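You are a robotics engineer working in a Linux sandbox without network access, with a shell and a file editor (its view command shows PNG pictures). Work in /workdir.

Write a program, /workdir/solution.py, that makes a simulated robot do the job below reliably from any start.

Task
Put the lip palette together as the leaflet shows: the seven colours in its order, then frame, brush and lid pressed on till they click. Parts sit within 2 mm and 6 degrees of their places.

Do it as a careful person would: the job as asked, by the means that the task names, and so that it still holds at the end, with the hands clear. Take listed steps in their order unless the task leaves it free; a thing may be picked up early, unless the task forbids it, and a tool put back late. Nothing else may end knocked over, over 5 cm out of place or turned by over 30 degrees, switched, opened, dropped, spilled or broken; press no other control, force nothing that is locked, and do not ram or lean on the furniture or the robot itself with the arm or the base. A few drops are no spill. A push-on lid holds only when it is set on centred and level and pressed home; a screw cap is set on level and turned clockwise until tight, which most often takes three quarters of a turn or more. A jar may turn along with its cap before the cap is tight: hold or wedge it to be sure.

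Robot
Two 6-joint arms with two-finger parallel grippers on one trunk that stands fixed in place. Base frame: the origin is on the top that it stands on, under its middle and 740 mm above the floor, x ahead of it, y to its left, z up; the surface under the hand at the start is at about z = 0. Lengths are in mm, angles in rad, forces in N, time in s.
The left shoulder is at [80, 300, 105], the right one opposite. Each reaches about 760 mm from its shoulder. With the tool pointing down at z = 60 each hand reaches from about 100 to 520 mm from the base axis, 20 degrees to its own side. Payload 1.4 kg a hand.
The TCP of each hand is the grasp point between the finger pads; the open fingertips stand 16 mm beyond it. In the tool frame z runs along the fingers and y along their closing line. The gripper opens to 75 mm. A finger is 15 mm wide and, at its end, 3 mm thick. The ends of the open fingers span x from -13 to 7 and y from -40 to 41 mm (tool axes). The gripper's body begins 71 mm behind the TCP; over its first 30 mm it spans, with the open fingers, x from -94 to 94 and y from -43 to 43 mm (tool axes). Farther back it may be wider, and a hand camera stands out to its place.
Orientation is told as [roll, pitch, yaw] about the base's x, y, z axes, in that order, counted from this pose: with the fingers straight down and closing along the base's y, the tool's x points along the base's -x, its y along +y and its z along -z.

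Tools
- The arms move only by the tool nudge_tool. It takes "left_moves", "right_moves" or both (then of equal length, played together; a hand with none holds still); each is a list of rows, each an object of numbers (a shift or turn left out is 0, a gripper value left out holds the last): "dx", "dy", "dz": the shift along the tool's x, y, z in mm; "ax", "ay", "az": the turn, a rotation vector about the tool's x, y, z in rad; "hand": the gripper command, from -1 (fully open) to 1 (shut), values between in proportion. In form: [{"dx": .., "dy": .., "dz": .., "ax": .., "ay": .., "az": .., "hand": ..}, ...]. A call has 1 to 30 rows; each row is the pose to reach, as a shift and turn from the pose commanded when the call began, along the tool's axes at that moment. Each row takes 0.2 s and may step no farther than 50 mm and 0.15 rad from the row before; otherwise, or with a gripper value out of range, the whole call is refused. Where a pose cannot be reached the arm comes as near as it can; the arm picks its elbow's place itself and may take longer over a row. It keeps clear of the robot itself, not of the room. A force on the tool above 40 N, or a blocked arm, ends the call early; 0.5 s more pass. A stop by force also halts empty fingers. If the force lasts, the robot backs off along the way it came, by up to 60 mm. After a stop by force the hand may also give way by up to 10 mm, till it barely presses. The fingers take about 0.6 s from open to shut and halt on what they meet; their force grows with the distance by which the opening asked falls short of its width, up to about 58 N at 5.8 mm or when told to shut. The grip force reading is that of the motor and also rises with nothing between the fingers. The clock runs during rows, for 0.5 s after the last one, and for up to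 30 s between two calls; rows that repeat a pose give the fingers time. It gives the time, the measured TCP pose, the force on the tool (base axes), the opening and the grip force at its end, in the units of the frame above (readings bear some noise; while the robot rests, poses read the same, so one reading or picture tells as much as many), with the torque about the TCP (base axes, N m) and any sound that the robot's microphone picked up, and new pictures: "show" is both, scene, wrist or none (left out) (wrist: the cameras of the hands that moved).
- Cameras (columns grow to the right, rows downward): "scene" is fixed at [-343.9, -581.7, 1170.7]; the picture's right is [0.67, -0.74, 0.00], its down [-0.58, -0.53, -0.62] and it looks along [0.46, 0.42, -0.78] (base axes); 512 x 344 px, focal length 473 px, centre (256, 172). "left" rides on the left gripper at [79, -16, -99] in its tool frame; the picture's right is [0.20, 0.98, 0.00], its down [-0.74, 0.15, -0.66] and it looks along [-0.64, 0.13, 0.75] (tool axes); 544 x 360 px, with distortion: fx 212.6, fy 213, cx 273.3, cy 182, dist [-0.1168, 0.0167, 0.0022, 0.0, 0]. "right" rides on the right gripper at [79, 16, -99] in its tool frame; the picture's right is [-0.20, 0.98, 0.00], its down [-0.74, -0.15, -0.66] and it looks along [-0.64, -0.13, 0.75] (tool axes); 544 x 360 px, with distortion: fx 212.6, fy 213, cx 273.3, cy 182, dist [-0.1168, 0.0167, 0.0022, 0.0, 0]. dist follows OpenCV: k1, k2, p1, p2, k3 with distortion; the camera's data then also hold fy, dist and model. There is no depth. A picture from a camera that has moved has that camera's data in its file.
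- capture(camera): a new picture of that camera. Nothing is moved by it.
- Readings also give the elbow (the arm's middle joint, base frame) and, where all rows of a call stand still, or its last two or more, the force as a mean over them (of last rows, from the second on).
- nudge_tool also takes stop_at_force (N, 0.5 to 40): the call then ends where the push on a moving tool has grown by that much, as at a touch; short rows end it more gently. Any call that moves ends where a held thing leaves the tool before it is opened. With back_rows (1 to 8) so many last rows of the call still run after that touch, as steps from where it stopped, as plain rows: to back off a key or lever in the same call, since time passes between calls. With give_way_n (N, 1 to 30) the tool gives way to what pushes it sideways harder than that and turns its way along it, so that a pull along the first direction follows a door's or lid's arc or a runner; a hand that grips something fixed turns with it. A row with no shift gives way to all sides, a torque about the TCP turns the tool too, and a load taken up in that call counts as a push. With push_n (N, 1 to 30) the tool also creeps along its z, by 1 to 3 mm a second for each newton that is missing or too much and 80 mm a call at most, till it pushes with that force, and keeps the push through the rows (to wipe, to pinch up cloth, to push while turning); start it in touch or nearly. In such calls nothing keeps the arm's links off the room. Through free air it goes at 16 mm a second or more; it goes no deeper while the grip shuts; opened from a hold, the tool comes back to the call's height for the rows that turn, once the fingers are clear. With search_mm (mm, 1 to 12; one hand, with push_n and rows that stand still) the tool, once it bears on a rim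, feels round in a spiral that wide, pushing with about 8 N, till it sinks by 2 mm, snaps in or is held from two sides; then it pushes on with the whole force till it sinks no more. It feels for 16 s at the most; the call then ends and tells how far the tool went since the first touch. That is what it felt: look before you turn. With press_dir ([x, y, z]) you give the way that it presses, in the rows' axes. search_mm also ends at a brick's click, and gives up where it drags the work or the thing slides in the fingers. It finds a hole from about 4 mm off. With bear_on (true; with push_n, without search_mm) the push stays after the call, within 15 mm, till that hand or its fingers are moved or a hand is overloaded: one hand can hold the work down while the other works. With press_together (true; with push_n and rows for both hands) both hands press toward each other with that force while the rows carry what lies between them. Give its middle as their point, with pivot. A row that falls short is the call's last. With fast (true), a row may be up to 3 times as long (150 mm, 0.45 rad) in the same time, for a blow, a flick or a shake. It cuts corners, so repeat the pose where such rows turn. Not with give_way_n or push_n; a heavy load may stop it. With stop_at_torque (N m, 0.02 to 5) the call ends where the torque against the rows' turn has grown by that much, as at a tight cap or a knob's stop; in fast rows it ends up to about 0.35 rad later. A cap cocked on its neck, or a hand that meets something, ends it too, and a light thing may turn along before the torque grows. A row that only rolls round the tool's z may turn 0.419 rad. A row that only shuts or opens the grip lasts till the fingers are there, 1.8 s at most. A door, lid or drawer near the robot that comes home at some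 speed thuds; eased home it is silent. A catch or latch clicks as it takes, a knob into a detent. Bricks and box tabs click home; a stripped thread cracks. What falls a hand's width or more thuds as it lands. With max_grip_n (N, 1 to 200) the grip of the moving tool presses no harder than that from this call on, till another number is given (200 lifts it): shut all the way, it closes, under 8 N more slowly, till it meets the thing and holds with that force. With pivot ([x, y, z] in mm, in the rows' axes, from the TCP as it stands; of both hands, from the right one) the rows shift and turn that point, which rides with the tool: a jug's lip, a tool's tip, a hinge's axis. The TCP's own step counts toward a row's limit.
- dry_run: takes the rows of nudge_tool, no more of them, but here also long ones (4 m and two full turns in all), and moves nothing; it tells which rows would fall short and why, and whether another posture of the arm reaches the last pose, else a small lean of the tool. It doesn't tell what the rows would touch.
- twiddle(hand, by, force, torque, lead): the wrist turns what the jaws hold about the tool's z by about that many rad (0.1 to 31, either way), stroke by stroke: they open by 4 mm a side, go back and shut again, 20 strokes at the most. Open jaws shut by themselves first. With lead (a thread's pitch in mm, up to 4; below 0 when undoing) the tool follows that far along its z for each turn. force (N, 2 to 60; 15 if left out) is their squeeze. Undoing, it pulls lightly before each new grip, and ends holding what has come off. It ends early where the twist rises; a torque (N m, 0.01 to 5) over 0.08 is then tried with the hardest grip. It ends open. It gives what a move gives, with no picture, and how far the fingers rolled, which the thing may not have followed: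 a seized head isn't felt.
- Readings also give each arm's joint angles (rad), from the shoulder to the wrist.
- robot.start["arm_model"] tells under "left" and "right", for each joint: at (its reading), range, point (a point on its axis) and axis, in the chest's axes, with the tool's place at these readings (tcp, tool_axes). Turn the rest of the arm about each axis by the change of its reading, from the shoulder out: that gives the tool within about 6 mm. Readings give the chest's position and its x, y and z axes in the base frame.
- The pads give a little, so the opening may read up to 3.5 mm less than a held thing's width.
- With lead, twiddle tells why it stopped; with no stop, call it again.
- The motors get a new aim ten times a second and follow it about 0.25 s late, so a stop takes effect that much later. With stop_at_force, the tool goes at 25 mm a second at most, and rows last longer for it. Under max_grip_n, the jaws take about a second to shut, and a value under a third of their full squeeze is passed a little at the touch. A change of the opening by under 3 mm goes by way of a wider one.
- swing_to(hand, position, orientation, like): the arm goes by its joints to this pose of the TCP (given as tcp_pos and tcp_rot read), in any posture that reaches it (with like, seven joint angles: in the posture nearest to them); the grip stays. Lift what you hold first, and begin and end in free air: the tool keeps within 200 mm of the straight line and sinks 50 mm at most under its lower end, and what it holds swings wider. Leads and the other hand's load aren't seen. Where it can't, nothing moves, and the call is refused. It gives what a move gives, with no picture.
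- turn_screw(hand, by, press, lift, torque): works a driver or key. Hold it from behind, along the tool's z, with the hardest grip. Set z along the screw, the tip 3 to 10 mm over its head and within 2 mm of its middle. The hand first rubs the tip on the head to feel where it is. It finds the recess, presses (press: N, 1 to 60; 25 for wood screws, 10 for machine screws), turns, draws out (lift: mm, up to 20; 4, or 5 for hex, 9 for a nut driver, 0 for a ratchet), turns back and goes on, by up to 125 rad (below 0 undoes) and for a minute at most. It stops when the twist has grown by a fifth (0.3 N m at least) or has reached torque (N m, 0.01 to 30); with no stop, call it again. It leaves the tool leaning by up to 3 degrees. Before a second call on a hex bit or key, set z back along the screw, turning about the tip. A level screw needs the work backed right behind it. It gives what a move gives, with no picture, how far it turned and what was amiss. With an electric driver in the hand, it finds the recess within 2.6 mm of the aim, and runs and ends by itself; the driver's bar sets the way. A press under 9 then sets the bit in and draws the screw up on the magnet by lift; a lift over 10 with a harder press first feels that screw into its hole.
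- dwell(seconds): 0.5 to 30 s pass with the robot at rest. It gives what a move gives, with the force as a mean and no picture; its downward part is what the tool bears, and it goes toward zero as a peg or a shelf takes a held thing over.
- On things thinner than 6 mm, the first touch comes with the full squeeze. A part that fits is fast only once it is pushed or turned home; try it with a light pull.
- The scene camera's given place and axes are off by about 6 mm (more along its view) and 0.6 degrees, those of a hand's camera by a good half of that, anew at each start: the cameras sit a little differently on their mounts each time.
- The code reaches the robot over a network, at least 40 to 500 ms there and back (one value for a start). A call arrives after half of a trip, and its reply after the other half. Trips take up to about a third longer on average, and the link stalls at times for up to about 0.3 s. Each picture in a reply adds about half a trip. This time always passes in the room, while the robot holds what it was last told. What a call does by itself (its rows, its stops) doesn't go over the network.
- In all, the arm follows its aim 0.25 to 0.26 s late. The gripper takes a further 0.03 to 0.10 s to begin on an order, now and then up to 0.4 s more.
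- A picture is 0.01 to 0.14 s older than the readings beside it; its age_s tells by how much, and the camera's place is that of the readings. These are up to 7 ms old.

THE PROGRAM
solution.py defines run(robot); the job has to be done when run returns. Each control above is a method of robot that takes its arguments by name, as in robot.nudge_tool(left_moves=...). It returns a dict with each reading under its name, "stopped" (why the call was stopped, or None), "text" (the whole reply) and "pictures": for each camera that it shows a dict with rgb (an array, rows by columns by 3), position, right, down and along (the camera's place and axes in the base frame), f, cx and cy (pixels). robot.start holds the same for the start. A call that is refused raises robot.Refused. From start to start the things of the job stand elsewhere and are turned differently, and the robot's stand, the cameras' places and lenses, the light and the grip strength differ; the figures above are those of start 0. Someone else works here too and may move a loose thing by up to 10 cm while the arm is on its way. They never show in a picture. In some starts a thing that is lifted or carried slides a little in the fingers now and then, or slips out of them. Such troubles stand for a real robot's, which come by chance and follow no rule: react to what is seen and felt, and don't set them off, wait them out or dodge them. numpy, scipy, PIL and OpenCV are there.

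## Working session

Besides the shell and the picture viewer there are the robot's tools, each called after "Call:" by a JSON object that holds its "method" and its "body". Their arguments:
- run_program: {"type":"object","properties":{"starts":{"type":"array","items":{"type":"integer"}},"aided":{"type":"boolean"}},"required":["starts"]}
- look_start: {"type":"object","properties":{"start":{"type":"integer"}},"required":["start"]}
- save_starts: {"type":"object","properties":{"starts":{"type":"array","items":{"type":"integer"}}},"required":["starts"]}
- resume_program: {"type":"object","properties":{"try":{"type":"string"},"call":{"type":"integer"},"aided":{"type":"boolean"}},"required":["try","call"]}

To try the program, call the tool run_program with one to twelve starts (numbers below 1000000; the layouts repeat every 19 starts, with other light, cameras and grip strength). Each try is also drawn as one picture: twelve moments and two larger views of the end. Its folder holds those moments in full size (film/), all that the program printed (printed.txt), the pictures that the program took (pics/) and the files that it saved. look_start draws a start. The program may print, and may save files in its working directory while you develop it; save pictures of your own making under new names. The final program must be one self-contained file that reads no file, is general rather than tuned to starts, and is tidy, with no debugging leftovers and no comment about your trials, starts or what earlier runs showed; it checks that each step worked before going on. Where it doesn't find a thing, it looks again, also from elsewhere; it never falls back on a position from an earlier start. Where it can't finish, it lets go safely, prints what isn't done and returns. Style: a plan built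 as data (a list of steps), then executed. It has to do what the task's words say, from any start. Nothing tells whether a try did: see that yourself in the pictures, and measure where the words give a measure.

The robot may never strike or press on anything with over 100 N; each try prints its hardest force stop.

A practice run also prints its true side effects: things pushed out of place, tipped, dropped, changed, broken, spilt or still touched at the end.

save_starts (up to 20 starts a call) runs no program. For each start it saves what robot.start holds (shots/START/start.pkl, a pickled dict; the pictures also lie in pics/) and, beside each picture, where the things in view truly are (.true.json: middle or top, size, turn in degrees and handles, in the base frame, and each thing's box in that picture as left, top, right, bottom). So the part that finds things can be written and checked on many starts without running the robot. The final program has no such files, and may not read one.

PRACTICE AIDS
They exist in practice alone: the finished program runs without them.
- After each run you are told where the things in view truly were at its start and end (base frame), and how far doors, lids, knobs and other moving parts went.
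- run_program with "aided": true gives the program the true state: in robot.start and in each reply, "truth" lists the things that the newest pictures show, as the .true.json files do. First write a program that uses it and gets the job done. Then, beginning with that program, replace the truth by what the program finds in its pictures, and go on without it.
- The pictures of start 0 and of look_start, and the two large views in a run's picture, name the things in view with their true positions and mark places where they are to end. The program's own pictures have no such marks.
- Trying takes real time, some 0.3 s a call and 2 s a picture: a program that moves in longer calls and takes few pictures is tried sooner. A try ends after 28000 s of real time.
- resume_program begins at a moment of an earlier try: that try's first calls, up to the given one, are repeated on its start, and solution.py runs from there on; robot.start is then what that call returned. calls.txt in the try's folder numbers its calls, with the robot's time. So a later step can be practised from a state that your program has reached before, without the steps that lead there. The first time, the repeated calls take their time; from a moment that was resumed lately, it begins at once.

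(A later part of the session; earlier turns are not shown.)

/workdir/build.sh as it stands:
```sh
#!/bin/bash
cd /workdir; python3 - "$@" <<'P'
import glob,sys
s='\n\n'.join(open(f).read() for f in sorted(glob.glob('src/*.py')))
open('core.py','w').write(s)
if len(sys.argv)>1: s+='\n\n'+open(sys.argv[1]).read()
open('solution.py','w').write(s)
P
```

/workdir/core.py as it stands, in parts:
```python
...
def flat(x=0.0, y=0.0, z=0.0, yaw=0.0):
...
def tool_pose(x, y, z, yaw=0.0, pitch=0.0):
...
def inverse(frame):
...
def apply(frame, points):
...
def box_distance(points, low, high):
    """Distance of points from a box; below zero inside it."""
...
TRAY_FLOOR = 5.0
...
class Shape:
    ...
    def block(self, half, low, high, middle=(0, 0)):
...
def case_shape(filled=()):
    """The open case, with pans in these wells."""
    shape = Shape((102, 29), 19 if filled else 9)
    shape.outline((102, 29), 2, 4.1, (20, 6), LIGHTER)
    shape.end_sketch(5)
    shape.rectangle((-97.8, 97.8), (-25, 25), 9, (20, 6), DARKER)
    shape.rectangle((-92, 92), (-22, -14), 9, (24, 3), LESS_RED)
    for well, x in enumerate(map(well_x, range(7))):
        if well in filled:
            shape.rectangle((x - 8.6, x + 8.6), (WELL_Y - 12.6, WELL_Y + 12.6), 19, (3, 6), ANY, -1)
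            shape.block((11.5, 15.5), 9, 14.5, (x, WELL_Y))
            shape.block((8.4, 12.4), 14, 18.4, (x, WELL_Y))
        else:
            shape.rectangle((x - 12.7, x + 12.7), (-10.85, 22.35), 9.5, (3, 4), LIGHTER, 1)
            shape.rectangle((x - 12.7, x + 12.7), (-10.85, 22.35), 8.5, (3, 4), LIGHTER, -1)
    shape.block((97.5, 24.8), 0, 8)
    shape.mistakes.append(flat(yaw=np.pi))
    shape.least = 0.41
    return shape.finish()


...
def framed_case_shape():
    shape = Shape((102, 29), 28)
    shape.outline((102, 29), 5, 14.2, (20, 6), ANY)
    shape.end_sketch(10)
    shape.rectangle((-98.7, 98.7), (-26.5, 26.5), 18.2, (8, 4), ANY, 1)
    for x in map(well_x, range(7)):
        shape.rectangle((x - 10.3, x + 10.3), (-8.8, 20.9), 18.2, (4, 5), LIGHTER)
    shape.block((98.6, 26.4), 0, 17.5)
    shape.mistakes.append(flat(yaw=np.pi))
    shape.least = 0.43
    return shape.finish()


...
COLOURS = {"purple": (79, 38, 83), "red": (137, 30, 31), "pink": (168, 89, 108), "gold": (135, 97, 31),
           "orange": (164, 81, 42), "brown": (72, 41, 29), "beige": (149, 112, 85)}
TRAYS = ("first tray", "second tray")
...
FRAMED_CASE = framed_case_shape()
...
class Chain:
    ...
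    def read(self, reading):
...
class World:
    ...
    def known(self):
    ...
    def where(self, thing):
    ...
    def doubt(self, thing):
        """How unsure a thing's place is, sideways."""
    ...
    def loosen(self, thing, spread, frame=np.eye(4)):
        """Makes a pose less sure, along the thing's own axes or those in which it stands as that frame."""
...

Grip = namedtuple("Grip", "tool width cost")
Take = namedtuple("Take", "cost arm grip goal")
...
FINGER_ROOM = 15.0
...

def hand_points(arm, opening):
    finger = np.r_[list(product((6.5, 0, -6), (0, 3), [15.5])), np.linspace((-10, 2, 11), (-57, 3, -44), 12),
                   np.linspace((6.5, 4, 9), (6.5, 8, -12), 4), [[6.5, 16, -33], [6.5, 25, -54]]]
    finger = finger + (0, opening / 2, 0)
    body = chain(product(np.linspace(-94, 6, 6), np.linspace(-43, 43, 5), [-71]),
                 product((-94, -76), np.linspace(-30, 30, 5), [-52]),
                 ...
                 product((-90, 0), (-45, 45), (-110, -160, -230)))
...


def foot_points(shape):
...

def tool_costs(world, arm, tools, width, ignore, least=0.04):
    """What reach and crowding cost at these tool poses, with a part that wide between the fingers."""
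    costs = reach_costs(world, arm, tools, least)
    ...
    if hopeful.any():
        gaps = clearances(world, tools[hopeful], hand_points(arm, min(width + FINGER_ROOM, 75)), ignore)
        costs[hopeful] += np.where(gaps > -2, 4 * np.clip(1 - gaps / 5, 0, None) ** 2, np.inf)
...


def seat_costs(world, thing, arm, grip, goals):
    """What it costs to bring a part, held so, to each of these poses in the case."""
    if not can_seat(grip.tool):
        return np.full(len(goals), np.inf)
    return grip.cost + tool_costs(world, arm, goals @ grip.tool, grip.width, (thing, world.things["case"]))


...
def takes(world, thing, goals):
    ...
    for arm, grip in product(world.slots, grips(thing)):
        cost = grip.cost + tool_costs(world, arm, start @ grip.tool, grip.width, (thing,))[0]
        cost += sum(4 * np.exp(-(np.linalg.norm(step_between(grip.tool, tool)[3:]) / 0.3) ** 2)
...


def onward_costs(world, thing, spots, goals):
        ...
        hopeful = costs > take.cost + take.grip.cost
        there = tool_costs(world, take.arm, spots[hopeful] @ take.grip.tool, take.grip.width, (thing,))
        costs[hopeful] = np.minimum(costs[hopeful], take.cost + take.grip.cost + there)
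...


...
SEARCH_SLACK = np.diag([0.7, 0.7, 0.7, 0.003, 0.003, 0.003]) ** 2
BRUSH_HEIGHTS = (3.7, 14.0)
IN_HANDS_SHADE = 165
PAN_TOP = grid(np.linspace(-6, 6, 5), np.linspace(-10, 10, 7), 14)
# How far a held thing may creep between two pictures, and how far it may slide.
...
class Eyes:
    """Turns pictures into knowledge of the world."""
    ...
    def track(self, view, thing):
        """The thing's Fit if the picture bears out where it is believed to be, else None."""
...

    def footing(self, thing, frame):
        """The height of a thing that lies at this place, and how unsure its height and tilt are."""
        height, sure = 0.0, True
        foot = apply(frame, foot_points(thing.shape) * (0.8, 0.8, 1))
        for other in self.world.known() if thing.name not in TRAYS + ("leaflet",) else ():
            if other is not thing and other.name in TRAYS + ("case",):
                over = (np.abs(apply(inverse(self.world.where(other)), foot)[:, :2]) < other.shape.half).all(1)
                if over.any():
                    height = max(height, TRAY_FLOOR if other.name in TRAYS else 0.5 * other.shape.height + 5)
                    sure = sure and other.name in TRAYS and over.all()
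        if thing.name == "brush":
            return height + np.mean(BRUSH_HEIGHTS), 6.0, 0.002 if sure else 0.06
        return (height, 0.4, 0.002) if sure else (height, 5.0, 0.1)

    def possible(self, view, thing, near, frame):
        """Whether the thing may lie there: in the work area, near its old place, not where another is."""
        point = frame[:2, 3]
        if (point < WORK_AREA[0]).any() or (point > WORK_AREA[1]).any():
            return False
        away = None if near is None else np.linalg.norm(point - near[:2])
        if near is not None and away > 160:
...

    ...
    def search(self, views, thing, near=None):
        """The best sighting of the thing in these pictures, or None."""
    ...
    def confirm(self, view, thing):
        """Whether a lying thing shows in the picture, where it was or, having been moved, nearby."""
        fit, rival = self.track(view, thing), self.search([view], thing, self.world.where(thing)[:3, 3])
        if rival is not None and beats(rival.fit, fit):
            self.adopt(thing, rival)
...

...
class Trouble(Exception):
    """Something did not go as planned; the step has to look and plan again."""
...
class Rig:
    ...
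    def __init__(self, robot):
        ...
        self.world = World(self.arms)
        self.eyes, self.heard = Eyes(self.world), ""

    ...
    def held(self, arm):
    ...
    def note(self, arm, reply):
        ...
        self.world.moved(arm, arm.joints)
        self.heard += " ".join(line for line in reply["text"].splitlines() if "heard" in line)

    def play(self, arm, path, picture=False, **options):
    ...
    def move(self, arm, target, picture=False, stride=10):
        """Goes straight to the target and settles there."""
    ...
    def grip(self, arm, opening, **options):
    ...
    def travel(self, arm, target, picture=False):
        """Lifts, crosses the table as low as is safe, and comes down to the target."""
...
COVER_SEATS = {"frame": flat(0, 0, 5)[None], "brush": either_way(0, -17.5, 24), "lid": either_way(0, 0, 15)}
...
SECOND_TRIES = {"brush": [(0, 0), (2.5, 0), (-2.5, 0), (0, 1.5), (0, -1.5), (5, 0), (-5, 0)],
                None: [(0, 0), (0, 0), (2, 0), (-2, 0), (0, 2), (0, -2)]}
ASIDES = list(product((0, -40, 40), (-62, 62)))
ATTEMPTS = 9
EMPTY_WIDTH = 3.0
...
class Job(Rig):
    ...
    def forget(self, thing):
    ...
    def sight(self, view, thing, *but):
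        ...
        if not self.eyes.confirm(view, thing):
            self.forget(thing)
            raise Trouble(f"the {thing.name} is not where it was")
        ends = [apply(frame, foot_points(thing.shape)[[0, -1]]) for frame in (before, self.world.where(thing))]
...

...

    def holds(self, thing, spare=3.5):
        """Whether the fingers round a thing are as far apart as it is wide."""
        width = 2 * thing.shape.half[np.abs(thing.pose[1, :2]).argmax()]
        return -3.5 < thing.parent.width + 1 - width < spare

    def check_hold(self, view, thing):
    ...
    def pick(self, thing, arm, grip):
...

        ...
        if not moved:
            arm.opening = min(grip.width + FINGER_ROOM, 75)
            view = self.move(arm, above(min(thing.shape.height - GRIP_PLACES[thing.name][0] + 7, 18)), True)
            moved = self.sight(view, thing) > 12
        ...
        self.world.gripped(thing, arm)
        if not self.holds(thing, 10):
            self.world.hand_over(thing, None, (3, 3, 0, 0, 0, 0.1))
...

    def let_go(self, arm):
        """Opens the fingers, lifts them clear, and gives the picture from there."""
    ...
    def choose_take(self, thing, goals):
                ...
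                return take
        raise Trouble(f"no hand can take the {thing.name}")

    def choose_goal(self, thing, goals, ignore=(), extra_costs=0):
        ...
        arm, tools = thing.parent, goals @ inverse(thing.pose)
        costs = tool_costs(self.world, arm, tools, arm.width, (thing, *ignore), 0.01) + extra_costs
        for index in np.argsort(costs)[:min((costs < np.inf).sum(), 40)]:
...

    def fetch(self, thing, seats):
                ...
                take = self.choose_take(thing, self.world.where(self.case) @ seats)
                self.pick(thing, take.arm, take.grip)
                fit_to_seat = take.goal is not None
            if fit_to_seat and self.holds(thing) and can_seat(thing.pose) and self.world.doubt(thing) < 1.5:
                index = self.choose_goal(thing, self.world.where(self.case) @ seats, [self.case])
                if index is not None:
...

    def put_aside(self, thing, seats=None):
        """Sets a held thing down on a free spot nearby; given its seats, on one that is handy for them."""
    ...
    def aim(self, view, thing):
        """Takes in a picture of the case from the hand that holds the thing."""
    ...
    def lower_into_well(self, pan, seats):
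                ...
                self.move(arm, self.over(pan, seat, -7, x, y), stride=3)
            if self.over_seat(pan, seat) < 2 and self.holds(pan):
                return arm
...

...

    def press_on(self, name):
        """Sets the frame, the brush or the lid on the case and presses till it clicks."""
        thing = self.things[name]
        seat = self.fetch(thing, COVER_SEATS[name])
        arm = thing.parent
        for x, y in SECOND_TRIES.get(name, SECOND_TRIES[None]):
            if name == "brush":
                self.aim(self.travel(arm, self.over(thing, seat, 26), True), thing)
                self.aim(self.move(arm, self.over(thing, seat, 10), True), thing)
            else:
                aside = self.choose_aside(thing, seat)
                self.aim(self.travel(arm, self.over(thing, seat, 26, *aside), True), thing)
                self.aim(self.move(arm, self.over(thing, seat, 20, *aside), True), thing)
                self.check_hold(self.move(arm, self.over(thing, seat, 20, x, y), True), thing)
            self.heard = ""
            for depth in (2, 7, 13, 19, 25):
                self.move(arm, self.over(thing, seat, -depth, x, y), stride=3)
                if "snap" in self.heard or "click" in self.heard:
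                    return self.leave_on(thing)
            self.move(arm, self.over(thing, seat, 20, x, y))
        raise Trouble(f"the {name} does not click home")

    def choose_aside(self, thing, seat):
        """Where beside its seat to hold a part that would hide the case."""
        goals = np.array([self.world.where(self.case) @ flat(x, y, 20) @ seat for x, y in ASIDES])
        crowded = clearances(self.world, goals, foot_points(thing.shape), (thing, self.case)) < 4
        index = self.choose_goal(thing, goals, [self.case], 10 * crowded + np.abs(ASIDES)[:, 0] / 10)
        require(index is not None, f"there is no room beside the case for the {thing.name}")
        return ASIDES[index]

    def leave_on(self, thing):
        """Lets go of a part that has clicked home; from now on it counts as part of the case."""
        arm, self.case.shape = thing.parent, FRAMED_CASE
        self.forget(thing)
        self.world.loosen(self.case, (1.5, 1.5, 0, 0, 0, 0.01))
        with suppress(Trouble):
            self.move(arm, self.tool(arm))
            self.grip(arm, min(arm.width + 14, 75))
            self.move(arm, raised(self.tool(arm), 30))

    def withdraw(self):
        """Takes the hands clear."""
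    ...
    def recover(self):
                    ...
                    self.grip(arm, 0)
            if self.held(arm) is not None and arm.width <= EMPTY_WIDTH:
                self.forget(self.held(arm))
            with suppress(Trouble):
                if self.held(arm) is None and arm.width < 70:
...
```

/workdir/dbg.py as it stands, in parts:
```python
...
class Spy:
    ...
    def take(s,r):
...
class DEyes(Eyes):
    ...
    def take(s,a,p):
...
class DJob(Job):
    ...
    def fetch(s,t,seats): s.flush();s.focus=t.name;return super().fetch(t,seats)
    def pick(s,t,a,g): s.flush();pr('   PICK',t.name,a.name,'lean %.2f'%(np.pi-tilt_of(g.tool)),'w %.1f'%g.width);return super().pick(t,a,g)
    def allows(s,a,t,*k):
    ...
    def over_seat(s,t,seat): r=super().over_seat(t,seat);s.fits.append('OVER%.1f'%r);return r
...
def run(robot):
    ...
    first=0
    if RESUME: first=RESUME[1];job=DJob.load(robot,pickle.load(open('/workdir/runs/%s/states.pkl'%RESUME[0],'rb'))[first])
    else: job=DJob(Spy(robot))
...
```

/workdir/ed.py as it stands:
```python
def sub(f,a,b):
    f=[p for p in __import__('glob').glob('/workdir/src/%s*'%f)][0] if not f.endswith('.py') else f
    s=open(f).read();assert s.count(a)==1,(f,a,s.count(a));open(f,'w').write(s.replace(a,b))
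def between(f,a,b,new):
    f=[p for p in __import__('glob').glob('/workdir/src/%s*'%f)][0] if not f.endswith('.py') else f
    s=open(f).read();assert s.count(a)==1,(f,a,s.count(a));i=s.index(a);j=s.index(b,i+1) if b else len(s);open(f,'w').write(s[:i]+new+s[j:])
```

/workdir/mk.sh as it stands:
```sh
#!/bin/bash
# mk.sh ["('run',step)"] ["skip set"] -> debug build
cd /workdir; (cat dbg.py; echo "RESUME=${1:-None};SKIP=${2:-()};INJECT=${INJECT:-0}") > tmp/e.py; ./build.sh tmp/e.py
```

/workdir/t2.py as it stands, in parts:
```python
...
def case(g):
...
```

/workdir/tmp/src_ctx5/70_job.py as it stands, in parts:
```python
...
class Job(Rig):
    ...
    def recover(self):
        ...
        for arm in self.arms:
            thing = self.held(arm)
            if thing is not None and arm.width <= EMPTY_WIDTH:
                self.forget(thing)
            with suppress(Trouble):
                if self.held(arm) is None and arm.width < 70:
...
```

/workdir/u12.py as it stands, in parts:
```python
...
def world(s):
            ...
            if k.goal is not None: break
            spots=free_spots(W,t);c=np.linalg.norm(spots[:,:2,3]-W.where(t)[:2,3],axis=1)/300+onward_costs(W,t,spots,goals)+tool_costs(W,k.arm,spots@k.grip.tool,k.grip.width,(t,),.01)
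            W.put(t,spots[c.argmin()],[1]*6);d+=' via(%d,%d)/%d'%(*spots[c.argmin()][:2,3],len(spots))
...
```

```bash
cd /workdir && cp -r src tmp/src_ctx7a && cat > tmp/ed1.py <<'E'
import sys;sys.path.insert(0,'/workdir')
from ed import *
sub('10','''    shape.block((97.5, 24.8), 0, 8)
    shape.mistakes''','''    shape.block((97.5, 24.8), 0, 8)
    shape.bulk = [((-102, -29, 0), (102, 29, 4)), *shape.solids]
    shape.mistakes''')
sub('10','''    shape.block((98.6, 26.4), 0, 17.5)
''','''    shape.block((98.6, 26.4), 0, 17.5)
    clips = [((x - 4, -24, 0), (x + 4, -11, 25)) for x in (-35, 35)]
    shape.bulk = [((-102, -29, 0), (102, 29, 14)), *shape.solids, *clips]
''')
between('50','Grip = namedtuple','def hand_points','''Grip = namedtuple("Grip", "tool opening cost")
Take = namedtuple("Take", "cost arm grip goal")
# How high over a part's foot the fingertips may end, how far off its middle they may take it, and
# how much wider than the part they open. The first of each is best; the others serve where room is short.
TIP_HEIGHTS = {"frame": (3, 6), "lid": (4, 11), "brush": (-3,), **dict.fromkeys(COLOURS, (5.3,))}
OFFSETS_ALONG = {"frame": (22, 60, 90), "lid": (22, 60, 90), "brush": (0, -45, 45), **dict.fromkeys(COLOURS, (0,))}
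FINGER_ROOMS = (15, 7)
LEANS = (0, -0.12, 0.12, -0.24, 0.24, -0.36, 0.36, -0.5, 0.48, 0.6)
FINGER_END = np.array([[6.5, 0, 15.5], [-5, 0, 15.5]])
REGRIP_COST, MAKESHIFT_COST = 5.0, 4.0
NEAR_BODY = 210


def grips(thing, seating=False):
    """Ways to hold a part, or only those that seat it best: the tool's pose in the part's axes."""
    every_way = thing.name in COLOURS and not seating
    choices = [values[:1 if seating else None]
               for values in (TIP_HEIGHTS[thing.name], OFFSETS_ALONG[thing.name], FINGER_ROOMS)]
    for chosen, quarter, twist, lean in product(product(*choices), range(0, 4, 1 if every_way else 2),
                                                (0, -0.25, 0.25, -0.5, 0.5) if every_way else (0,), LEANS):
        (tip, offset, room), tool = chosen, tool_pose(0, 0, 0, 0, lean)
        ends = apply(tool, FINGER_END)
        tool[:3, 3] = (-offset - ends[:, 0].mean(), 0, tip - ends[:, 2].min())
        tool = flat(yaw=quarter * np.pi / 2 + twist) @ tool
        makeshifts = sum(value != values[0] for value, values in zip(chosen, choices))
        yield Grip(tool, min(2 * np.abs(tool[:2, 1]) @ thing.shape.half + room, 75),
                   (lean / 0.3) ** 2 + 10 * abs(twist) + MAKESHIFT_COST * makeshifts)


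def can_seat(thing, tool):
    """Whether a tool at this pose in a part's axes holds it squarely across and near its middle."""
    return abs(tool[1, 1]) > 0.99 and abs(tool[0, 3]) < OFFSETS_ALONG[thing.name][0] + 20


''')
sub('50','''def tool_costs(world, arm, tools, width, ignore, least=0.04):
    """What reach and crowding cost at these tool poses, with a part that wide between the fingers."""''','''def tool_costs(world, arm, tools, opening, ignore, least=0.04):
    """What reach and crowding cost at these tool poses, with the fingers that far apart."""''')
sub('50','hand_points(arm, min(width + FINGER_ROOM, 75))','hand_points(arm, opening)')
sub('50','if not can_seat(grip.tool):','if not can_seat(thing, grip.tool):')
sub('50','goals @ grip.tool, grip.width,','goals @ grip.tool, grip.opening,')
sub('50','start @ grip.tool, grip.width,','start @ grip.tool, grip.opening,')
sub('50','take.grip.tool, take.grip.width,','take.grip.tool, take.grip.opening,')
between('55','    def footing','    def possible','''    def footing(self, thing, frame):
        """The height of a thing that lies at this place, and how unsure its height and tilt are."""
        height, level = 0.0, True
        foot = apply(frame, foot_points(thing.shape) * (0.8, 0.8, 1))
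        for other in self.world.known() if thing.name not in TRAYS + ("leaflet",) else ():
            if other is not thing and other.name in TRAYS + ("case",):
                spots = apply(inverse(self.world.where(other)), foot)[:, :2]
                over = (np.abs(spots) < other.shape.half).all(1)
                tops = [high[2] - 2 for low, high in other.shape.bulk if box_distance(spots, low[:2], high[:2]).min() < 0]
                if tops:
                    height = max(height, TRAY_FLOOR if other.name in TRAYS else max(tops))
                    level = level and other.name in TRAYS and over.all()
        if thing.name == "brush":
            return height + np.mean(BRUSH_HEIGHTS), 6.0, LEVEL if level else 0.06
        return (height, 0.4, LEVEL) if level else (height, 5.0, 0.1)

    def lies_level(self, thing):
        return self.footing(thing, self.world.where(thing))[2] == LEVEL

''')
sub('55','BRUSH_HEIGHTS = (3.7, 14.0)\n','BRUSH_HEIGHTS = (3.7, 14.0)\nLEVEL = 0.002\n')
sub('55','''        fit, rival = self.track(view, thing), self.search([view], thing, self.world.where(thing)[:3, 3])
        if rival''','''        fit, rival = self.track(view, thing), None
        if fit is None or self.lies_level(thing):
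            rival = self.search([view], thing, self.world.where(thing)[:3, 3])
        if rival''')
sub('60','self.eyes, self.heard = Eyes(self.world), ""','self.eyes, self.clicked = Eyes(self.world), set()')
sub('60','''        self.heard += " ".join(line for line in reply["text"].splitlines() if "heard" in line)
''','''        if re.search("heard.*(snap|click)", reply["text"]) and self.held(arm) is not None:
            self.clicked.add(self.held(arm).name)
''')
sub('70','ASIDES = list(product((0, -40, 40), (-62, 62)))','''PRESSES = {"frame": 16, "brush": 9, "lid": 20}
ASIDES = list(product((0, -40, 40), (-67, 67)))''')
sub('70','''spare=3.5):''','''spare=3):''')
sub('70','return -3.5 < thing.parent.width + 1 - width < spare','return -spare / 1.5 < thing.parent.width + 1 - width < spare')
sub('70','self.holds(thing, 10)','self.holds(thing, 9)')
sub('70','arm.opening = min(grip.width + FINGER_ROOM, 75)','arm.opening = grip.opening')
sub('70','GRIP_PLACES[thing.name][0]','TIP_HEIGHTS[thing.name][0]')
sub('70','''        raise Trouble(f"no hand can take''','''        self.forget(thing)
        raise Trouble(f"no hand can take''')
sub('70','''        costs = tool_costs(self.world, arm, tools, arm.width, (thing, *ignore), 0.01) + extra_costs''','''        opening = min(arm.width + FINGER_ROOMS[0], 75)
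        costs = tool_costs(self.world, arm, tools, opening, (thing, *ignore), 0.01) + extra_costs''')
sub('70','''                self.pick(thing, take.arm, take.grip)
                fit_to_seat = take.goal is not None
            if fit_to_seat and self.holds(thing) and can_seat(thing.pose) and self.world.doubt(thing) < 1.5:
''','''                fit_to_seat = take.goal is not None and self.eyes.lies_level(thing)
                self.pick(thing, take.arm, take.grip)
            fit_to_seat &= self.holds(thing) and can_seat(thing, inverse(thing.pose))
            if fit_to_seat and self.world.doubt(thing) < 1.5:
''')
sub('70','if self.over_seat(pan, seat) < 2 and','if -3 < self.over_seat(pan, seat) < 2 and')
between('70','    def press_on','    def choose_aside','''    def press_on(self, name):
        """Sets the frame, the brush or the lid on the case; from its click on it counts as part of it."""
        thing = self.things[name]
        if name not in self.clicked:
            self.press_home(thing)
        arm, self.case.shape = thing.parent, FRAMED_CASE
        self.world.loosen(self.case, (1.5, 1.5, 0, 0, 0, 0.01))
        if arm is not None:
            self.forget(thing)
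            self.move(arm, self.tool(arm))
            self.let_go(arm)

    def press_home(self, thing):
        """Brings a part over its seat and presses harder and harder till it clicks."""
        seats = COVER_SEATS[thing.name]
        seat = self.fetch(thing, seats)
        arm = thing.parent
        for x, y in SECOND_TRIES.get(thing.name, SECOND_TRIES[None]):
            if thing.name == "brush":
                self.aim(self.travel(arm, self.over(thing, seat, 26), True), thing)
                self.aim(self.move(arm, self.over(thing, seat, 10), True), thing)
            else:
                aside = self.choose_aside(thing, seat)
                self.aim(self.travel(arm, self.over(thing, seat, 26, *aside), True), thing)
                self.aim(self.move(arm, self.over(thing, seat, 20, *aside), True), thing)
                self.check_hold(self.move(arm, self.over(thing, seat, 20, x, y), True), thing)
            unloaded = arm.force[2]
            for depth in (2, 7, 13, 19, 25, 32, 40, 48, 56):
                self.move(arm, self.over(thing, seat, -depth, x, y), stride=3)
                if thing.name in self.clicked:
                    return
                if depth > 10 and arm.force[2] - unloaded > PRESSES[thing.name]:
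                    break
            self.move(arm, self.over(thing, seat, 20, x, y))
        self.put_aside(thing, seats)
        raise Trouble(f"the {thing.name} does not click home")

''')
between('70','    def leave_on','    def withdraw','')
sub('70','''            if self.held(arm) is not None and arm.width <= EMPTY_WIDTH:
                self.forget(self.held(arm))
''','''            thing = self.held(arm)
            if thing is not None and (arm.width <= EMPTY_WIDTH or thing.name in self.clicked):
                self.forget(thing)
''')
sub('dbg.py',"'w %.1f'%g.width","'o %.1f'%g.opening,'at',g.tool[:3,3]")
sub('u12.py','k.grip.width','k.grip.opening')
E
python3 tmp/ed1.py && ./build.sh && python3 u12.py
```

```text
0 bei l0.0|gol l0.0|ora l0.0|pin l1.2|red l0.0|pur l0.3|bro l0.3|fra r3.7|bru r0.0|lid r0.0 27
1 bei l1.2|gol l0.1|ora l0.3|pin l0.4|red l1.1|pur l1.3(0.2)|bro l2.9(0.4)|fra r3.4|bru r0.1|lid r0.0 31
2 bei l0.0|gol l1.2|ora l0.0|pin l0.0|red l0.0|pur l0.3|bro l0.4|fra l0.6|bru r0.3|lid r0.3 33
3 bei l0.5|gol l0.0|ora l0.3|pin l0.0|red l0.0|pur l0.0|bro l0.0|fra l3.3|bru r2.9(0.4)|lid l0.5 29
4 bei l0.0|gol l0.0|ora l0.0|pin l0.0|red l0.0|pur l0.0|bro l2.9(0.4)|fra l0.0|bru l0.3|lid l0.0 30
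5 bei l0.3|gol l0.1|ora l5.2(0.2)|pin l0.0|red l0.0|pur l0.7|bro l0.0|fra r3.3|bru r0.3|lid r0.0 30
6 bei l5.0 via(180,160)/676 r0.0|gol r0.2|ora r0.0|pin r2.4(0.2)|red l0.3|pur l1.5|bro l0.0|fra r0.0|bru r0.0|lid r0.0 36
7 bei r0.0|gol r4.6(0.4)|ora r1.3(0.2)|pin l5.0 via(260,120)/1028 r0.1|red r0.0|pur r0.0|bro r0.1|fra r3.6|bru r0.0|lid r0.0 37
8 bei r0.0|gol l0.3|ora l0.0|pin r0.0|red l0.0|pur l0.0|bro l0.0|fra r3.3|bru r0.0|lid r0.0 31
9 bei r1.4|gol l3.2(0.4)|ora l1.7|pin l0.0|red l0.6|pur l0.0|bro l0.0|fra r3.7|bru r0.0|lid r0.0 33
10 bei l0.6|gol l0.3|ora l0.0|pin l0.0|red l0.0|pur l0.0|bro l0.0|fra r2.6|bru r0.0|lid r0.0 30
11 bei l0.0|gol r0.0|ora r0.0|pin r0.0|red r0.0|pur l1.5|bro l1.1|fra r2.0|bru r0.0|lid r0.0 30
12 bei l1.3(0.2)|gol l1.3(0.2)|ora l7.9 via(140,120)/728 r0.0|pin l0.3|red l0.0|pur l0.0|bro l0.0|fra r3.2|bru r0.0|lid r0.0 32
13 bei l0.0|gol l5.3 via(260,200)/938 l0.0|ora l0.0|pin l0.0|red l0.0|pur l0.1|bro r0.0|fra r1.7|bru r0.0|lid r0.0 32
14 bei l0.0|gol l0.0|ora r2.9(0.4)|pin r0.3|red l0.2|pur?|bro l1.3(0.2)|fra r3.3|bru r0.2|lid r0.2 31
15 bei l0.0|gol l0.0|ora l0.0|pin l0.0|red l0.2|pur l0.0|bro l0.0|fra r3.4|bru r0.5|lid r0.3 35
16 bei l0.0|gol l0.0|ora l0.0|pin l0.0|red l0.0|pur l0.0|bro l0.0|fra l5.0 via(180,80)/436 l0.0|bru r5.0 via(300,-80)/746 l0.3|lid l1.2 32
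17 bei l0.0|gol l0.0|ora l0.1|pin l0.0|red l0.0|pur l0.2|bro l0.3|fra l0.0|bru l0.8|lid l0.0 32
Still running in the background as job /tmp/bash_jobs.1000/8b07529c5862 (pid 7558).
```

```bash
cd /workdir && sleep 45; INJECT=1 ./mk.sh && python3 -c "import ast;ast.parse(open('solution.py').read())" && python3 -m pyflakes core.py 2>&1 | head
```

```text
python3.13: No module named pyflakes
```

Call:
{"method": "run_program", "body": {"starts": [40,41,43,44,48,57,58,61,64,69], "aided": true}}

```text
start 40: the program ran to its end; ended at 1164 s after 284 calls; force stops 0; side effects: none; picture: runs/028_start40/film.png
truly, at the start (base frame, mm): palette case middle [375.0, 38.0, 5.0], turned 1.0 degrees; beige colour pan middle [136.0, 100.0, 7.0], turned -33.0 degrees; gold colour pan middle [351.0, 335.0, 12.0], turned 162.0 degrees; orange colour pan middle [411.0, 255.0, 12.0], turned 38.0 degrees; pink colour pan middle [255.0, 308.0, 12.0], turned 78.0 degrees; red colour pan middle [308.0, 202.0, 12.0], turned -178.0 degrees; purple colour pan middle [354.0, -37.0, 7.0], turned -140.0 degrees; brown colour pan middle [231.0, -46.0, 7.0], turned -48.0 degrees; palette frame middle [222.0, -123.0, 10.0], turned 178.0 degrees; lip brush middle [411.0, -306.0, 19.0], turned -73.0 degrees; clear palette lid middle [341.0, -328.0, 13.0], turned -73.0 degrees; refill tray middle [344.0, 240.0, 5.0], turned -86.0 degrees; cover tray middle [328.0, -332.0, 10.0], turned -73.0 degrees; palette leaflet middle [609.0, -60.0, 133.0], turned -93.0 degrees
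truly, at the end (base frame, mm): palette case middle [375.0, 38.0, 5.0], turned 1.0 degrees; beige colour pan middle [294.0, 42.0, 12.0], turned 1.0 degrees; gold colour pan middle [321.0, 42.0, 12.0], turned -179.0 degrees; orange colour pan middle [348.0, 43.0, 12.0], turned 1.0 degrees; pink colour pan middle [375.0, 43.0, 12.0], turned 1.0 degrees; red colour pan middle [402.0, 44.0, 12.0], turned -179.0 degrees; purple colour pan middle [429.0, 44.0, 12.0], turned -179.0 degrees; brown colour pan middle [456.0, 45.0, 12.0], turned 1.0 degrees; palette frame middle [375.0, 38.0, 15.0], turned 1.0 degrees; lip brush middle [375.0, 20.0, 24.0], turned 1.0 degrees; clear palette lid middle [375.0, 38.0, 24.0], turned 1.0 degrees; cover tray middle [328.0, -332.0, 10.0], turned -73.0 degrees; refill tray middle [344.0, 240.0, 5.0], turned -86.0 degrees
lay: injected slip
lay: injected slip
lay: injected slip
lay: the brown is not where it was
press_on: injected slip
press_on: injected slip
press_on: the fingers did not get down round the brush
The palette is put together.

start 41: the program ran to its end; ended at 2384 s after 706 calls; force stops 0; side effects: none; picture: runs/028_start41/film.png
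truly, at the start (base frame, mm): palette case middle [315.0, 170.0, 5.0], turned -90.0 degrees; beige colour pan middle [380.0, 547.0, 12.0], turned 68.0 degrees; gold colour pan middle [249.0, 220.0, 7.0], turned -17.0 degrees; orange colour pan middle [462.0, 151.0, 7.0], turned 133.0 degrees; pink colour pan middle [331.0, 453.0, 12.0], turned 52.0 degrees; red colour pan middle [400.0, 255.0, 7.0], turned 46.0 degrees; purple colour pan middle [115.0, 447.0, 7.0], turned -149.0 degrees; brown colour pan middle [92.0, 527.0, 7.0], turned 77.0 degrees; palette frame middle [283.0, -83.0, 15.0], turned -90.0 degrees; lip brush middle [447.0, -82.0, 19.0], turned -90.0 degrees; clear palette lid middle [373.0, -82.0, 13.0], turned -90.0 degrees; refill tray middle [359.0, 447.0, 5.0], turned -95.0 degrees; cover tray middle [359.0, -82.0, 10.0], turned -90.0 degrees; palette leaflet middle [614.0, 126.0, 133.0], turned -91.0 degrees
truly, at the end (base frame, mm): palette case middle [322.0, 173.0, 5.0], turned -91.0 degrees; beige colour pan middle [328.0, 254.0, 12.0], turned -91.0 degrees; gold colour pan middle [327.0, 229.0, 12.0], turned 89.0 degrees; orange colour pan middle [328.0, 200.0, 12.0], turned -91.0 degrees; pink colour pan middle [327.0, 173.0, 12.0], turned -91.0 degrees; red colour pan middle [326.0, 147.0, 12.0], turned 89.0 degrees; purple colour pan middle [327.0, 119.0, 12.0], turned 89.0 degrees; brown colour pan middle [326.0, 92.0, 12.0], turned -90.0 degrees; palette frame middle [219.0, 195.0, 10.0], turned -89.0 degrees; lip brush middle [447.0, -82.0, 19.0], turned -90.0 degrees; clear palette lid middle [373.0, -82.0, 13.0], turned -90.0 degrees; refill tray middle [359.0, 447.0, 5.0], turned -95.0 degrees
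lay: injected slip
lay: the gold pan does not go into its well
lay: injected slip
lay: injected slip
press_on: injected slip
press_on: the frame does not click home
press_on: the frame does not click home
press_on: the frame does not click home
press_on: the frame does not click home
press_on: the frame does not click home
press_on: the frame does not click home
press_on: the frame does not click home
press_on: the frame does not click home
Not done: ('press_on', 'frame')

start 43: the program ran to its end; ended at 1598 s after 416 calls; force stops 0; side effects: none; picture: runs/028_start43/film.png
truly, at the start (base frame, mm): palette case middle [356.0, -8.0, 5.0], turned 63.0 degrees; beige colour pan middle [383.0, 170.0, 12.0], turned 152.0 degrees; gold colour pan middle [316.0, 297.0, 12.0], turned -79.0 degrees; orange colour pan middle [212.0, 320.0, 7.0], turned -130.0 degrees; pink colour pan middle [433.0, 172.0, 12.0], turned -70.0 degrees; red colour pan middle [417.0, 295.0, 12.0], turned 173.0 degrees; purple colour pan middle [459.0, 249.0, 12.0], turned 84.0 degrees; brown colour pan middle [175.0, 248.0, 7.0], turned 5.0 degrees; palette frame middle [286.0, -306.0, 15.0], turned -91.0 degrees; lip brush middle [450.0, -310.0, 19.0], turned -91.0 degrees; clear palette lid middle [376.0, -308.0, 13.0], turned -91.0 degrees; cover tray middle [362.0, -308.0, 10.0], turned -91.0 degrees; refill tray middle [358.0, 247.0, 5.0], turned -85.0 degrees; palette leaflet middle [603.0, -38.0, 133.0], turned -89.0 degrees
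truly, at the end (base frame, mm): palette case middle [357.0, -8.0, 5.0], turned 63.0 degrees; beige colour pan middle [315.0, -78.0, 12.0], turned 64.0 degrees; gold colour pan middle [327.0, -54.0, 12.0], turned -116.0 degrees; orange colour pan middle [339.0, -29.0, 12.0], turned 63.0 degrees; pink colour pan middle [351.0, -5.0, 12.0], turned -117.0 degrees; red colour pan middle [363.0, 19.0, 12.0], turned -117.0 degrees; purple colour pan middle [375.0, 43.0, 12.0], turned 64.0 degrees; brown colour pan middle [387.0, 67.0, 12.0], turned 64.0 degrees; palette frame middle [220.0, 1.0, 10.0], turned 68.0 degrees; lip brush middle [450.0, -310.0, 19.0], turned -91.0 degrees; clear palette lid middle [376.0, -308.0, 13.0], turned -91.0 degrees; cover tray middle [362.0, -308.0, 10.0], turned -91.0 degrees; refill tray middle [359.0, 247.0, 5.0], turned -85.0 degrees
lay: injected slip
lay: injected slip
lay: injected slip
press_on: injected slip
press_on: the frame does not click home
press_on: the case has been moved
press_on: the case is not where it was
press_on: the case has been moved
press_on: the case is not where it was
press_on: the case has been moved
press_on: the case is not where it was
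press_on: the case has been moved
Not done: ('press_on', 'frame')

start 44: the program ran to its end; ended at 972 s after 241 calls; force stops 0; side effects: none; picture: runs/028_start44/film.png
truly, at the start (base frame, mm): palette case middle [318.0, -115.0, 5.0], turned 96.0 degrees; beige colour pan middle [227.0, 327.0, 7.0], turned -9.0 degrees; gold colour pan middle [409.0, -28.0, 7.0], turned 83.0 degrees; orange colour pan middle [165.0, 94.0, 7.0], turned -79.0 degrees; pink colour pan middle [250.0, 161.0, 12.0], turned -108.0 degrees; red colour pan middle [424.0, 242.0, 12.0], turned -125.0 degrees; purple colour pan middle [443.0, 80.0, 12.0], turned -97.0 degrees; brown colour pan middle [366.0, 183.0, 12.0], turned -117.0 degrees; palette frame middle [193.0, -110.0, 10.0], turned 112.0 degrees; lip brush middle [431.0, -384.0, 19.0], turned -96.0 degrees; clear palette lid middle [358.0, -376.0, 13.0], turned -96.0 degrees; cover tray middle [344.0, -375.0, 10.0], turned -96.0 degrees; refill tray middle [348.0, 184.0, 5.0], turned -90.0 degrees; palette leaflet middle [613.0, -84.0, 133.0], turned -94.0 degrees
truly, at the end (base frame, mm): palette case middle [318.0, -115.0, 5.0], turned 95.0 degrees; beige colour pan middle [320.0, -197.0, 12.0], turned -85.0 degrees; gold colour pan middle [317.0, -170.0, 12.0], turned 95.0 degrees; orange colour pan middle [314.0, -143.0, 12.0], turned -85.0 degrees; pink colour pan middle [312.0, -116.0, 12.0], turned -85.0 degrees; red colour pan middle [309.0, -89.0, 12.0], turned 96.0 degrees; purple colour pan middle [307.0, -62.0, 12.0], turned -85.0 degrees; brown colour pan middle [304.0, -35.0, 12.0], turned -85.0 degrees; palette frame middle [318.0, -115.0, 15.0], turned 95.0 degrees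; lip brush middle [336.0, -114.0, 24.0], turned -84.0 degrees; clear palette lid middle [318.0, -115.0, 24.0], turned -85.0 degrees; cover tray middle [344.0, -375.0, 10.0], turned -96.0 degrees; refill tray middle [348.0, 184.0, 5.0], turned -90.0 degrees
lay: injected slip
lay: injected slip
lay: injected slip
press_on: injected slip
press_on: injected slip
The palette is put together.

start 48: the program ran to its end; ended at 779 s after 147 calls; force stops 0; side effects: none; picture: runs/028_start48/film.png
truly, at the start (base frame, mm): palette case middle [186.0, 22.0, 5.0], turned -90.0 degrees; beige colour pan middle [392.0, 346.0, 12.0], turned 39.0 degrees; gold colour pan middle [398.0, 29.0, 7.0], turned 13.0 degrees; orange colour pan middle [268.0, 448.0, 7.0], turned 36.0 degrees; pink colour pan middle [277.0, -26.0, 7.0], turned 127.0 degrees; red colour pan middle [256.0, 108.0, 7.0], turned -139.0 degrees; purple colour pan middle [307.0, 39.0, 7.0], turned 171.0 degrees; brown colour pan middle [341.0, 243.0, 12.0], turned 87.0 degrees; palette frame middle [221.0, -255.0, 15.0], turned -97.0 degrees; lip brush middle [383.0, -275.0, 19.0], turned -97.0 degrees; clear palette lid middle [310.0, -266.0, 13.0], turned -97.0 degrees; refill tray middle [295.0, 285.0, 5.0], turned -90.0 degrees; cover tray middle [296.0, -264.0, 10.0], turned -97.0 degrees; palette leaflet middle [565.0, 63.0, 133.0], turned -92.0 degrees
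truly, at the end (base frame, mm): palette case middle [186.0, 22.0, 5.0], turned -90.0 degrees; beige colour pan middle [263.0, 192.0, 11.0], turned 49.0 degrees; gold colour pan middle [398.0, 29.0, 7.0], turned 13.0 degrees; pink colour pan middle [277.0, -26.0, 7.0], turned 127.0 degrees; red colour pan middle [257.0, 107.0, 7.0], turned -139.0 degrees; purple colour pan middle [307.0, 39.0, 7.0], turned 171.0 degrees; brown colour pan middle [317.0, 319.0, 12.0], turned 112.0 degrees; palette frame middle [221.0, -255.0, 15.0], turned -97.0 degrees; lip brush middle [383.0, -275.0, 19.0], turned -97.0 degrees; clear palette lid middle [310.0, -266.0, 13.0], turned -97.0 degrees; refill tray middle [257.0, 338.0, 5.0], turned -65.0 degrees; cover tray middle [296.0, -264.0, 10.0], turned -97.0 degrees
lay: injected slip
lay: the beige is not where it was
lay: the beige is not where it was
lay: the beige is not where it was
lay: the beige is not where it was
lay: the beige is not where it was
lay: the beige is not where it was
lay: the beige is not where it was
lay: the beige is not where it was
Not done: ('lay', 0)

start 57: the program ran to its end; ended at 1221 s after 291 calls; force stops 0; side effects: none; picture: runs/028_start57/film.png
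truly, at the start (base frame, mm): palette case middle [209.0, -54.0, 5.0], turned -76.0 degrees; beige colour pan middle [297.0, 76.0, 7.0], turned -106.0 degrees; gold colour pan middle [376.0, 403.0, 7.0], turned -178.0 degrees; orange colour pan middle [173.0, 171.0, 7.0], turned 100.0 degrees; pink colour pan middle [247.0, 303.0, 12.0], turned -124.0 degrees; red colour pan middle [371.0, 328.0, 12.0], turned 93.0 degrees; purple colour pan middle [427.0, 168.0, 12.0], turned 134.0 degrees; brown colour pan middle [343.0, 185.0, 12.0], turned -1.0 degrees; palette frame middle [275.0, -318.0, 15.0], turned -96.0 degrees; lip brush middle [438.0, -334.0, 19.0], turned -96.0 degrees; clear palette lid middle [364.0, -327.0, 13.0], turned -96.0 degrees; cover tray middle [351.0, -325.0, 10.0], turned -96.0 degrees; refill tray middle [345.0, 235.0, 5.0], turned -90.0 degrees; palette leaflet middle [595.0, 39.0, 133.0], turned -89.0 degrees
truly, at the end (base frame, mm): palette case middle [209.0, -54.0, 5.0], turned -76.0 degrees; beige colour pan middle [195.0, 26.0, 12.0], turned -76.0 degrees; gold colour pan middle [201.0, 0.0, 12.0], turned 104.0 degrees; orange colour pan middle [208.0, -26.0, 12.0], turned 104.0 degrees; pink colour pan middle [214.0, -52.0, 12.0], turned 104.0 degrees; red colour pan middle [221.0, -78.0, 12.0], turned -76.0 degrees; purple colour pan middle [227.0, -105.0, 12.0], turned 104.0 degrees; brown colour pan middle [234.0, -131.0, 12.0], turned -76.0 degrees; palette frame middle [209.0, -54.0, 15.0], turned -76.0 degrees; lip brush middle [191.0, -58.0, 24.0], turned -76.0 degrees; clear palette lid middle [209.0, -54.0, 24.0], turned -76.0 degrees; cover tray middle [351.0, -325.0, 10.0], turned -96.0 degrees; refill tray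 middle [345.0, 235.0, 5.0], turned -90.0 degrees
lay: injected slip
lay: the red is not where it was
lay: injected slip
lay: the red has been moved
lay: injected slip
press_on: injected slip
press_on: injected slip
press_on: the left arm has no free way to [150. -44.  78.]
press_on: the lid has been moved
The palette is put together.

start 58: the program ran to its end; ended at 1993 s after 453 calls; force stops 0; side effects: none; picture: runs/028_start58/film.png
truly, at the start (base frame, mm): palette case middle [391.0, -25.0, 5.0], turned -104.0 degrees; beige colour pan middle [359.0, 150.0, 12.0], turned -37.0 degrees; gold colour pan middle [272.0, -20.0, 7.0], turned 116.0 degrees; orange colour pan middle [166.0, -55.0, 7.0], turned -167.0 degrees; pink colour pan middle [302.0, 162.0, 12.0], turned -109.0 degrees; red colour pan middle [160.0, 185.0, 7.0], turned -123.0 degrees; purple colour pan middle [278.0, 208.0, 12.0], turned 3.0 degrees; brown colour pan middle [166.0, 258.0, 7.0], turned 32.0 degrees; palette frame middle [275.0, -329.0, 15.0], turned -80.0 degrees; lip brush middle [436.0, -301.0, 19.0], turned -80.0 degrees; clear palette lid middle [363.0, -313.0, 13.0], turned -80.0 degrees; refill tray middle [354.0, 248.0, 5.0], turned -93.0 degrees; cover tray middle [350.0, -316.0, 10.0], turned -80.0 degrees; palette leaflet middle [609.0, -52.0, 133.0], turned -88.0 degrees
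truly, at the end (base frame, mm): palette case middle [391.0, -26.0, 5.0], turned -104.0 degrees; beige colour pan middle [468.0, 47.0, 11.0], turned -90.0 degrees; gold colour pan middle [410.0, 25.0, 12.0], turned 76.0 degrees; orange colour pan middle [403.0, -1.0, 12.0], turned 76.0 degrees; pink colour pan middle [397.0, -28.0, 12.0], turned 76.0 degrees; red colour pan middle [390.0, -54.0, 12.0], turned 76.0 degrees; purple colour pan middle [384.0, -80.0, 12.0], turned -104.0 degrees; brown colour pan middle [377.0, -106.0, 12.0], turned 76.0 degrees; palette frame middle [391.0, -26.0, 15.0], turned -104.0 degrees; lip brush middle [373.0, -22.0, 24.0], turned -104.0 degrees; clear palette lid middle [391.0, -26.0, 24.0], turned -104.0 degrees; cover tray middle [350.0, -316.0, 10.0], turned -80.0 degrees; refill tray middle [354.0, 248.0, 5.0], turned -93.0 degrees
lay: injected slip
lay: the beige is not where it was
lay: no hand can take the beige
lay: the gold has been moved
lay: injected slip
lay: injected slip
check_pans: the beige pan does not sit in its well
press_on: injected slip
press_on: injected slip
press_on: the lid has been moved
press_on: the lid is not where it was
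press_on: the lid is not where it was
press_on: the lid is not where it was
press_on: the lid is not where it was
press_on: the lid is not where it was
The palette is put together.

start 61: the program ran to its end; ended at 931 s after 245 calls; force stops 0; side effects: none; picture: runs/028_start61/film.png
truly, at the start (base frame, mm): palette case middle [315.0, 270.0, 5.0], turned -90.0 degrees; beige colour pan middle [395.0, 492.0, 12.0], turned 169.0 degrees; gold colour pan middle [159.0, 465.0, 7.0], turned 146.0 degrees; orange colour pan middle [189.0, 391.0, 7.0], turned 144.0 degrees; pink colour pan middle [392.0, 304.0, 7.0], turned 167.0 degrees; red colour pan middle [377.0, 377.0, 7.0], turned -22.0 degrees; purple colour pan middle [213.0, 679.0, 7.0], turned -54.0 degrees; brown colour pan middle [168.0, 334.0, 7.0], turned 172.0 degrees; palette frame middle [169.0, 152.0, 10.0], turned 41.0 degrees; lip brush middle [386.0, 13.0, 19.0], turned -76.0 degrees; clear palette lid middle [314.0, -4.0, 13.0], turned -76.0 degrees; refill tray middle [345.0, 535.0, 5.0], turned -90.0 degrees; cover tray middle [300.0, -7.0, 10.0], turned -76.0 degrees
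truly, at the end (base frame, mm): palette case middle [315.0, 270.0, 5.0], turned -90.0 degrees; beige colour pan middle [321.0, 351.0, 12.0], turned -90.0 degrees; gold colour pan middle [321.0, 324.0, 12.0], turned -90.0 degrees; orange colour pan middle [321.0, 297.0, 12.0], turned 90.0 degrees; pink colour pan middle [321.0, 270.0, 12.0], turned 90.0 degrees; red colour pan middle [321.0, 243.0, 12.0], turned -90.0 degrees; purple colour pan middle [321.0, 216.0, 12.0], turned -90.0 degrees; brown colour pan middle [322.0, 189.0, 12.0], turned -90.0 degrees; palette frame middle [315.0, 270.0, 15.0], turned -90.0 degrees; lip brush middle [297.0, 270.0, 24.0], turned 90.0 degrees; clear palette lid middle [295.0, 204.0, 30.0], turned 44.0 degrees; refill tray middle [345.0, 535.0, 5.0], turned -90.0 degrees; palette leaflet middle [586.0, 336.0, 133.0], turned -89.0 degrees
lay: injected slip
lay: injected slip
lay: injected slip
press_on: injected slip
press_on: injected slip
The palette is put together.

start 64: the program ran to its end; ended at 1316 s after 222 calls; force stops 0; side effects: none; picture: runs/028_start64/film.png
truly, at the start (base frame, mm): palette case middle [233.0, -192.0, 5.0], turned -168.0 degrees; beige colour pan middle [284.0, -51.0, 7.0], turned -116.0 degrees; gold colour pan middle [201.0, 182.0, 7.0], turned 19.0 degrees; orange colour pan middle [415.0, 47.0, 12.0], turned -171.0 degrees; pink colour pan middle [309.0, 307.0, 7.0], turned -155.0 degrees; red colour pan middle [255.0, 63.0, 12.0], turned -137.0 degrees; purple colour pan middle [247.0, -108.0, 7.0], turned 158.0 degrees; brown colour pan middle [448.0, -121.0, 7.0], turned 37.0 degrees; palette frame middle [269.0, -395.0, 15.0], turned -90.0 degrees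; lip brush middle [433.0, -395.0, 19.0], turned -90.0 degrees; clear palette lid middle [359.0, -395.0, 13.0], turned -90.0 degrees; cover tray middle [345.0, -395.0, 10.0], turned -90.0 degrees; refill tray middle [331.0, 121.0, 5.0], turned -102.0 degrees; palette leaflet middle [621.0, -139.0, 133.0], turned -88.0 degrees
truly, at the end (base frame, mm): palette case middle [233.0, -192.0, 5.0], turned -168.0 degrees; beige colour pan middle [284.0, -51.0, 7.0], turned -116.0 degrees; gold colour pan middle [201.0, 182.0, 7.0], turned 19.0 degrees; orange colour pan middle [415.0, 47.0, 12.0], turned -171.0 degrees; pink colour pan middle [309.0, 307.0, 7.0], turned -155.0 degrees; red colour pan middle [255.0, 63.0, 12.0], turned -137.0 degrees; purple colour pan middle [247.0, -108.0, 7.0], turned 158.0 degrees; brown colour pan middle [448.0, -121.0, 7.0], turned 37.0 degrees; palette frame middle [269.0, -395.0, 15.0], turned -90.0 degrees; lip brush middle [433.0, -395.0, 19.0], turned -90.0 degrees; clear palette lid middle [359.0, -395.0, 13.0], turned -90.0 degrees; cover tray middle [345.0, -395.0, 10.0], turned -90.0 degrees
lay: the beige is not where it was
lay: the beige is not where it was
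lay: the beige is not where it was
lay: the beige is not where it was
lay: the beige is not where it was
lay: the beige is not where it was
lay: the beige is not where it was
lay: the beige is not where it was
lay: the beige is not where it was
Not done: ('lay', 0)

start 69: the program ran to its end; ended at 1180 s after 301 calls; force stops 0; side effects: none; picture: runs/028_start69/film.png
truly, at the start (base frame, mm): palette case middle [331.0, -48.0, 5.0], turned 171.0 degrees; beige colour pan middle [427.0, 339.0, 12.0], turned 34.0 degrees; gold colour pan middle [371.0, 252.0, 12.0], turned 23.0 degrees; orange colour pan middle [134.0, 295.0, 7.0], turned 22.0 degrees; pink colour pan middle [146.0, 192.0, 7.0], turned -8.0 degrees; red colour pan middle [265.0, 283.0, 12.0], turned 168.0 degrees; purple colour pan middle [185.0, 63.0, 7.0], turned -64.0 degrees; brown colour pan middle [367.0, 301.0, 12.0], turned 9.0 degrees; palette frame middle [276.0, -280.0, 15.0], turned -91.0 degrees; lip brush middle [440.0, -282.0, 19.0], turned -91.0 degrees; clear palette lid middle [366.0, -281.0, 13.0], turned -91.0 degrees; refill tray middle [353.0, 260.0, 5.0], turned -94.0 degrees; cover tray middle [352.0, -281.0, 10.0], turned -91.0 degrees; palette leaflet middle [609.0, -40.0, 133.0], turned -88.0 degrees
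truly, at the end (base frame, mm): palette case middle [331.0, -49.0, 5.0], turned 171.0 degrees; beige colour pan middle [410.0, -67.0, 12.0], turned -8.0 degrees; gold colour pan middle [384.0, -63.0, 12.0], turned -9.0 degrees; orange colour pan middle [357.0, -59.0, 12.0], turned 171.0 degrees; pink colour pan middle [330.0, -54.0, 12.0], turned -9.0 degrees; red colour pan middle [303.0, -50.0, 12.0], turned -10.0 degrees; purple colour pan middle [277.0, -46.0, 12.0], turned 171.0 degrees; brown colour pan middle [250.0, -42.0, 12.0], turned -9.0 degrees; palette frame middle [331.0, -49.0, 15.0], turned 171.0 degrees; lip brush middle [334.0, -31.0, 24.0], turned 172.0 degrees; clear palette lid middle [331.0, -49.0, 24.0], turned 171.0 degrees; cover tray middle [352.0, -281.0, 10.0], turned -91.0 degrees; refill tray middle [353.0, 260.0, 5.0], turned -94.0 degrees
lay: injected slip
lay: injected slip
lay: injected slip
press_on: injected slip
press_on: injected slip
press_on: the right arm did not get there: stopped in row 11 (right hand): the held thing left the tool; the commanded pose is now the measured one
The palette is put together.
```

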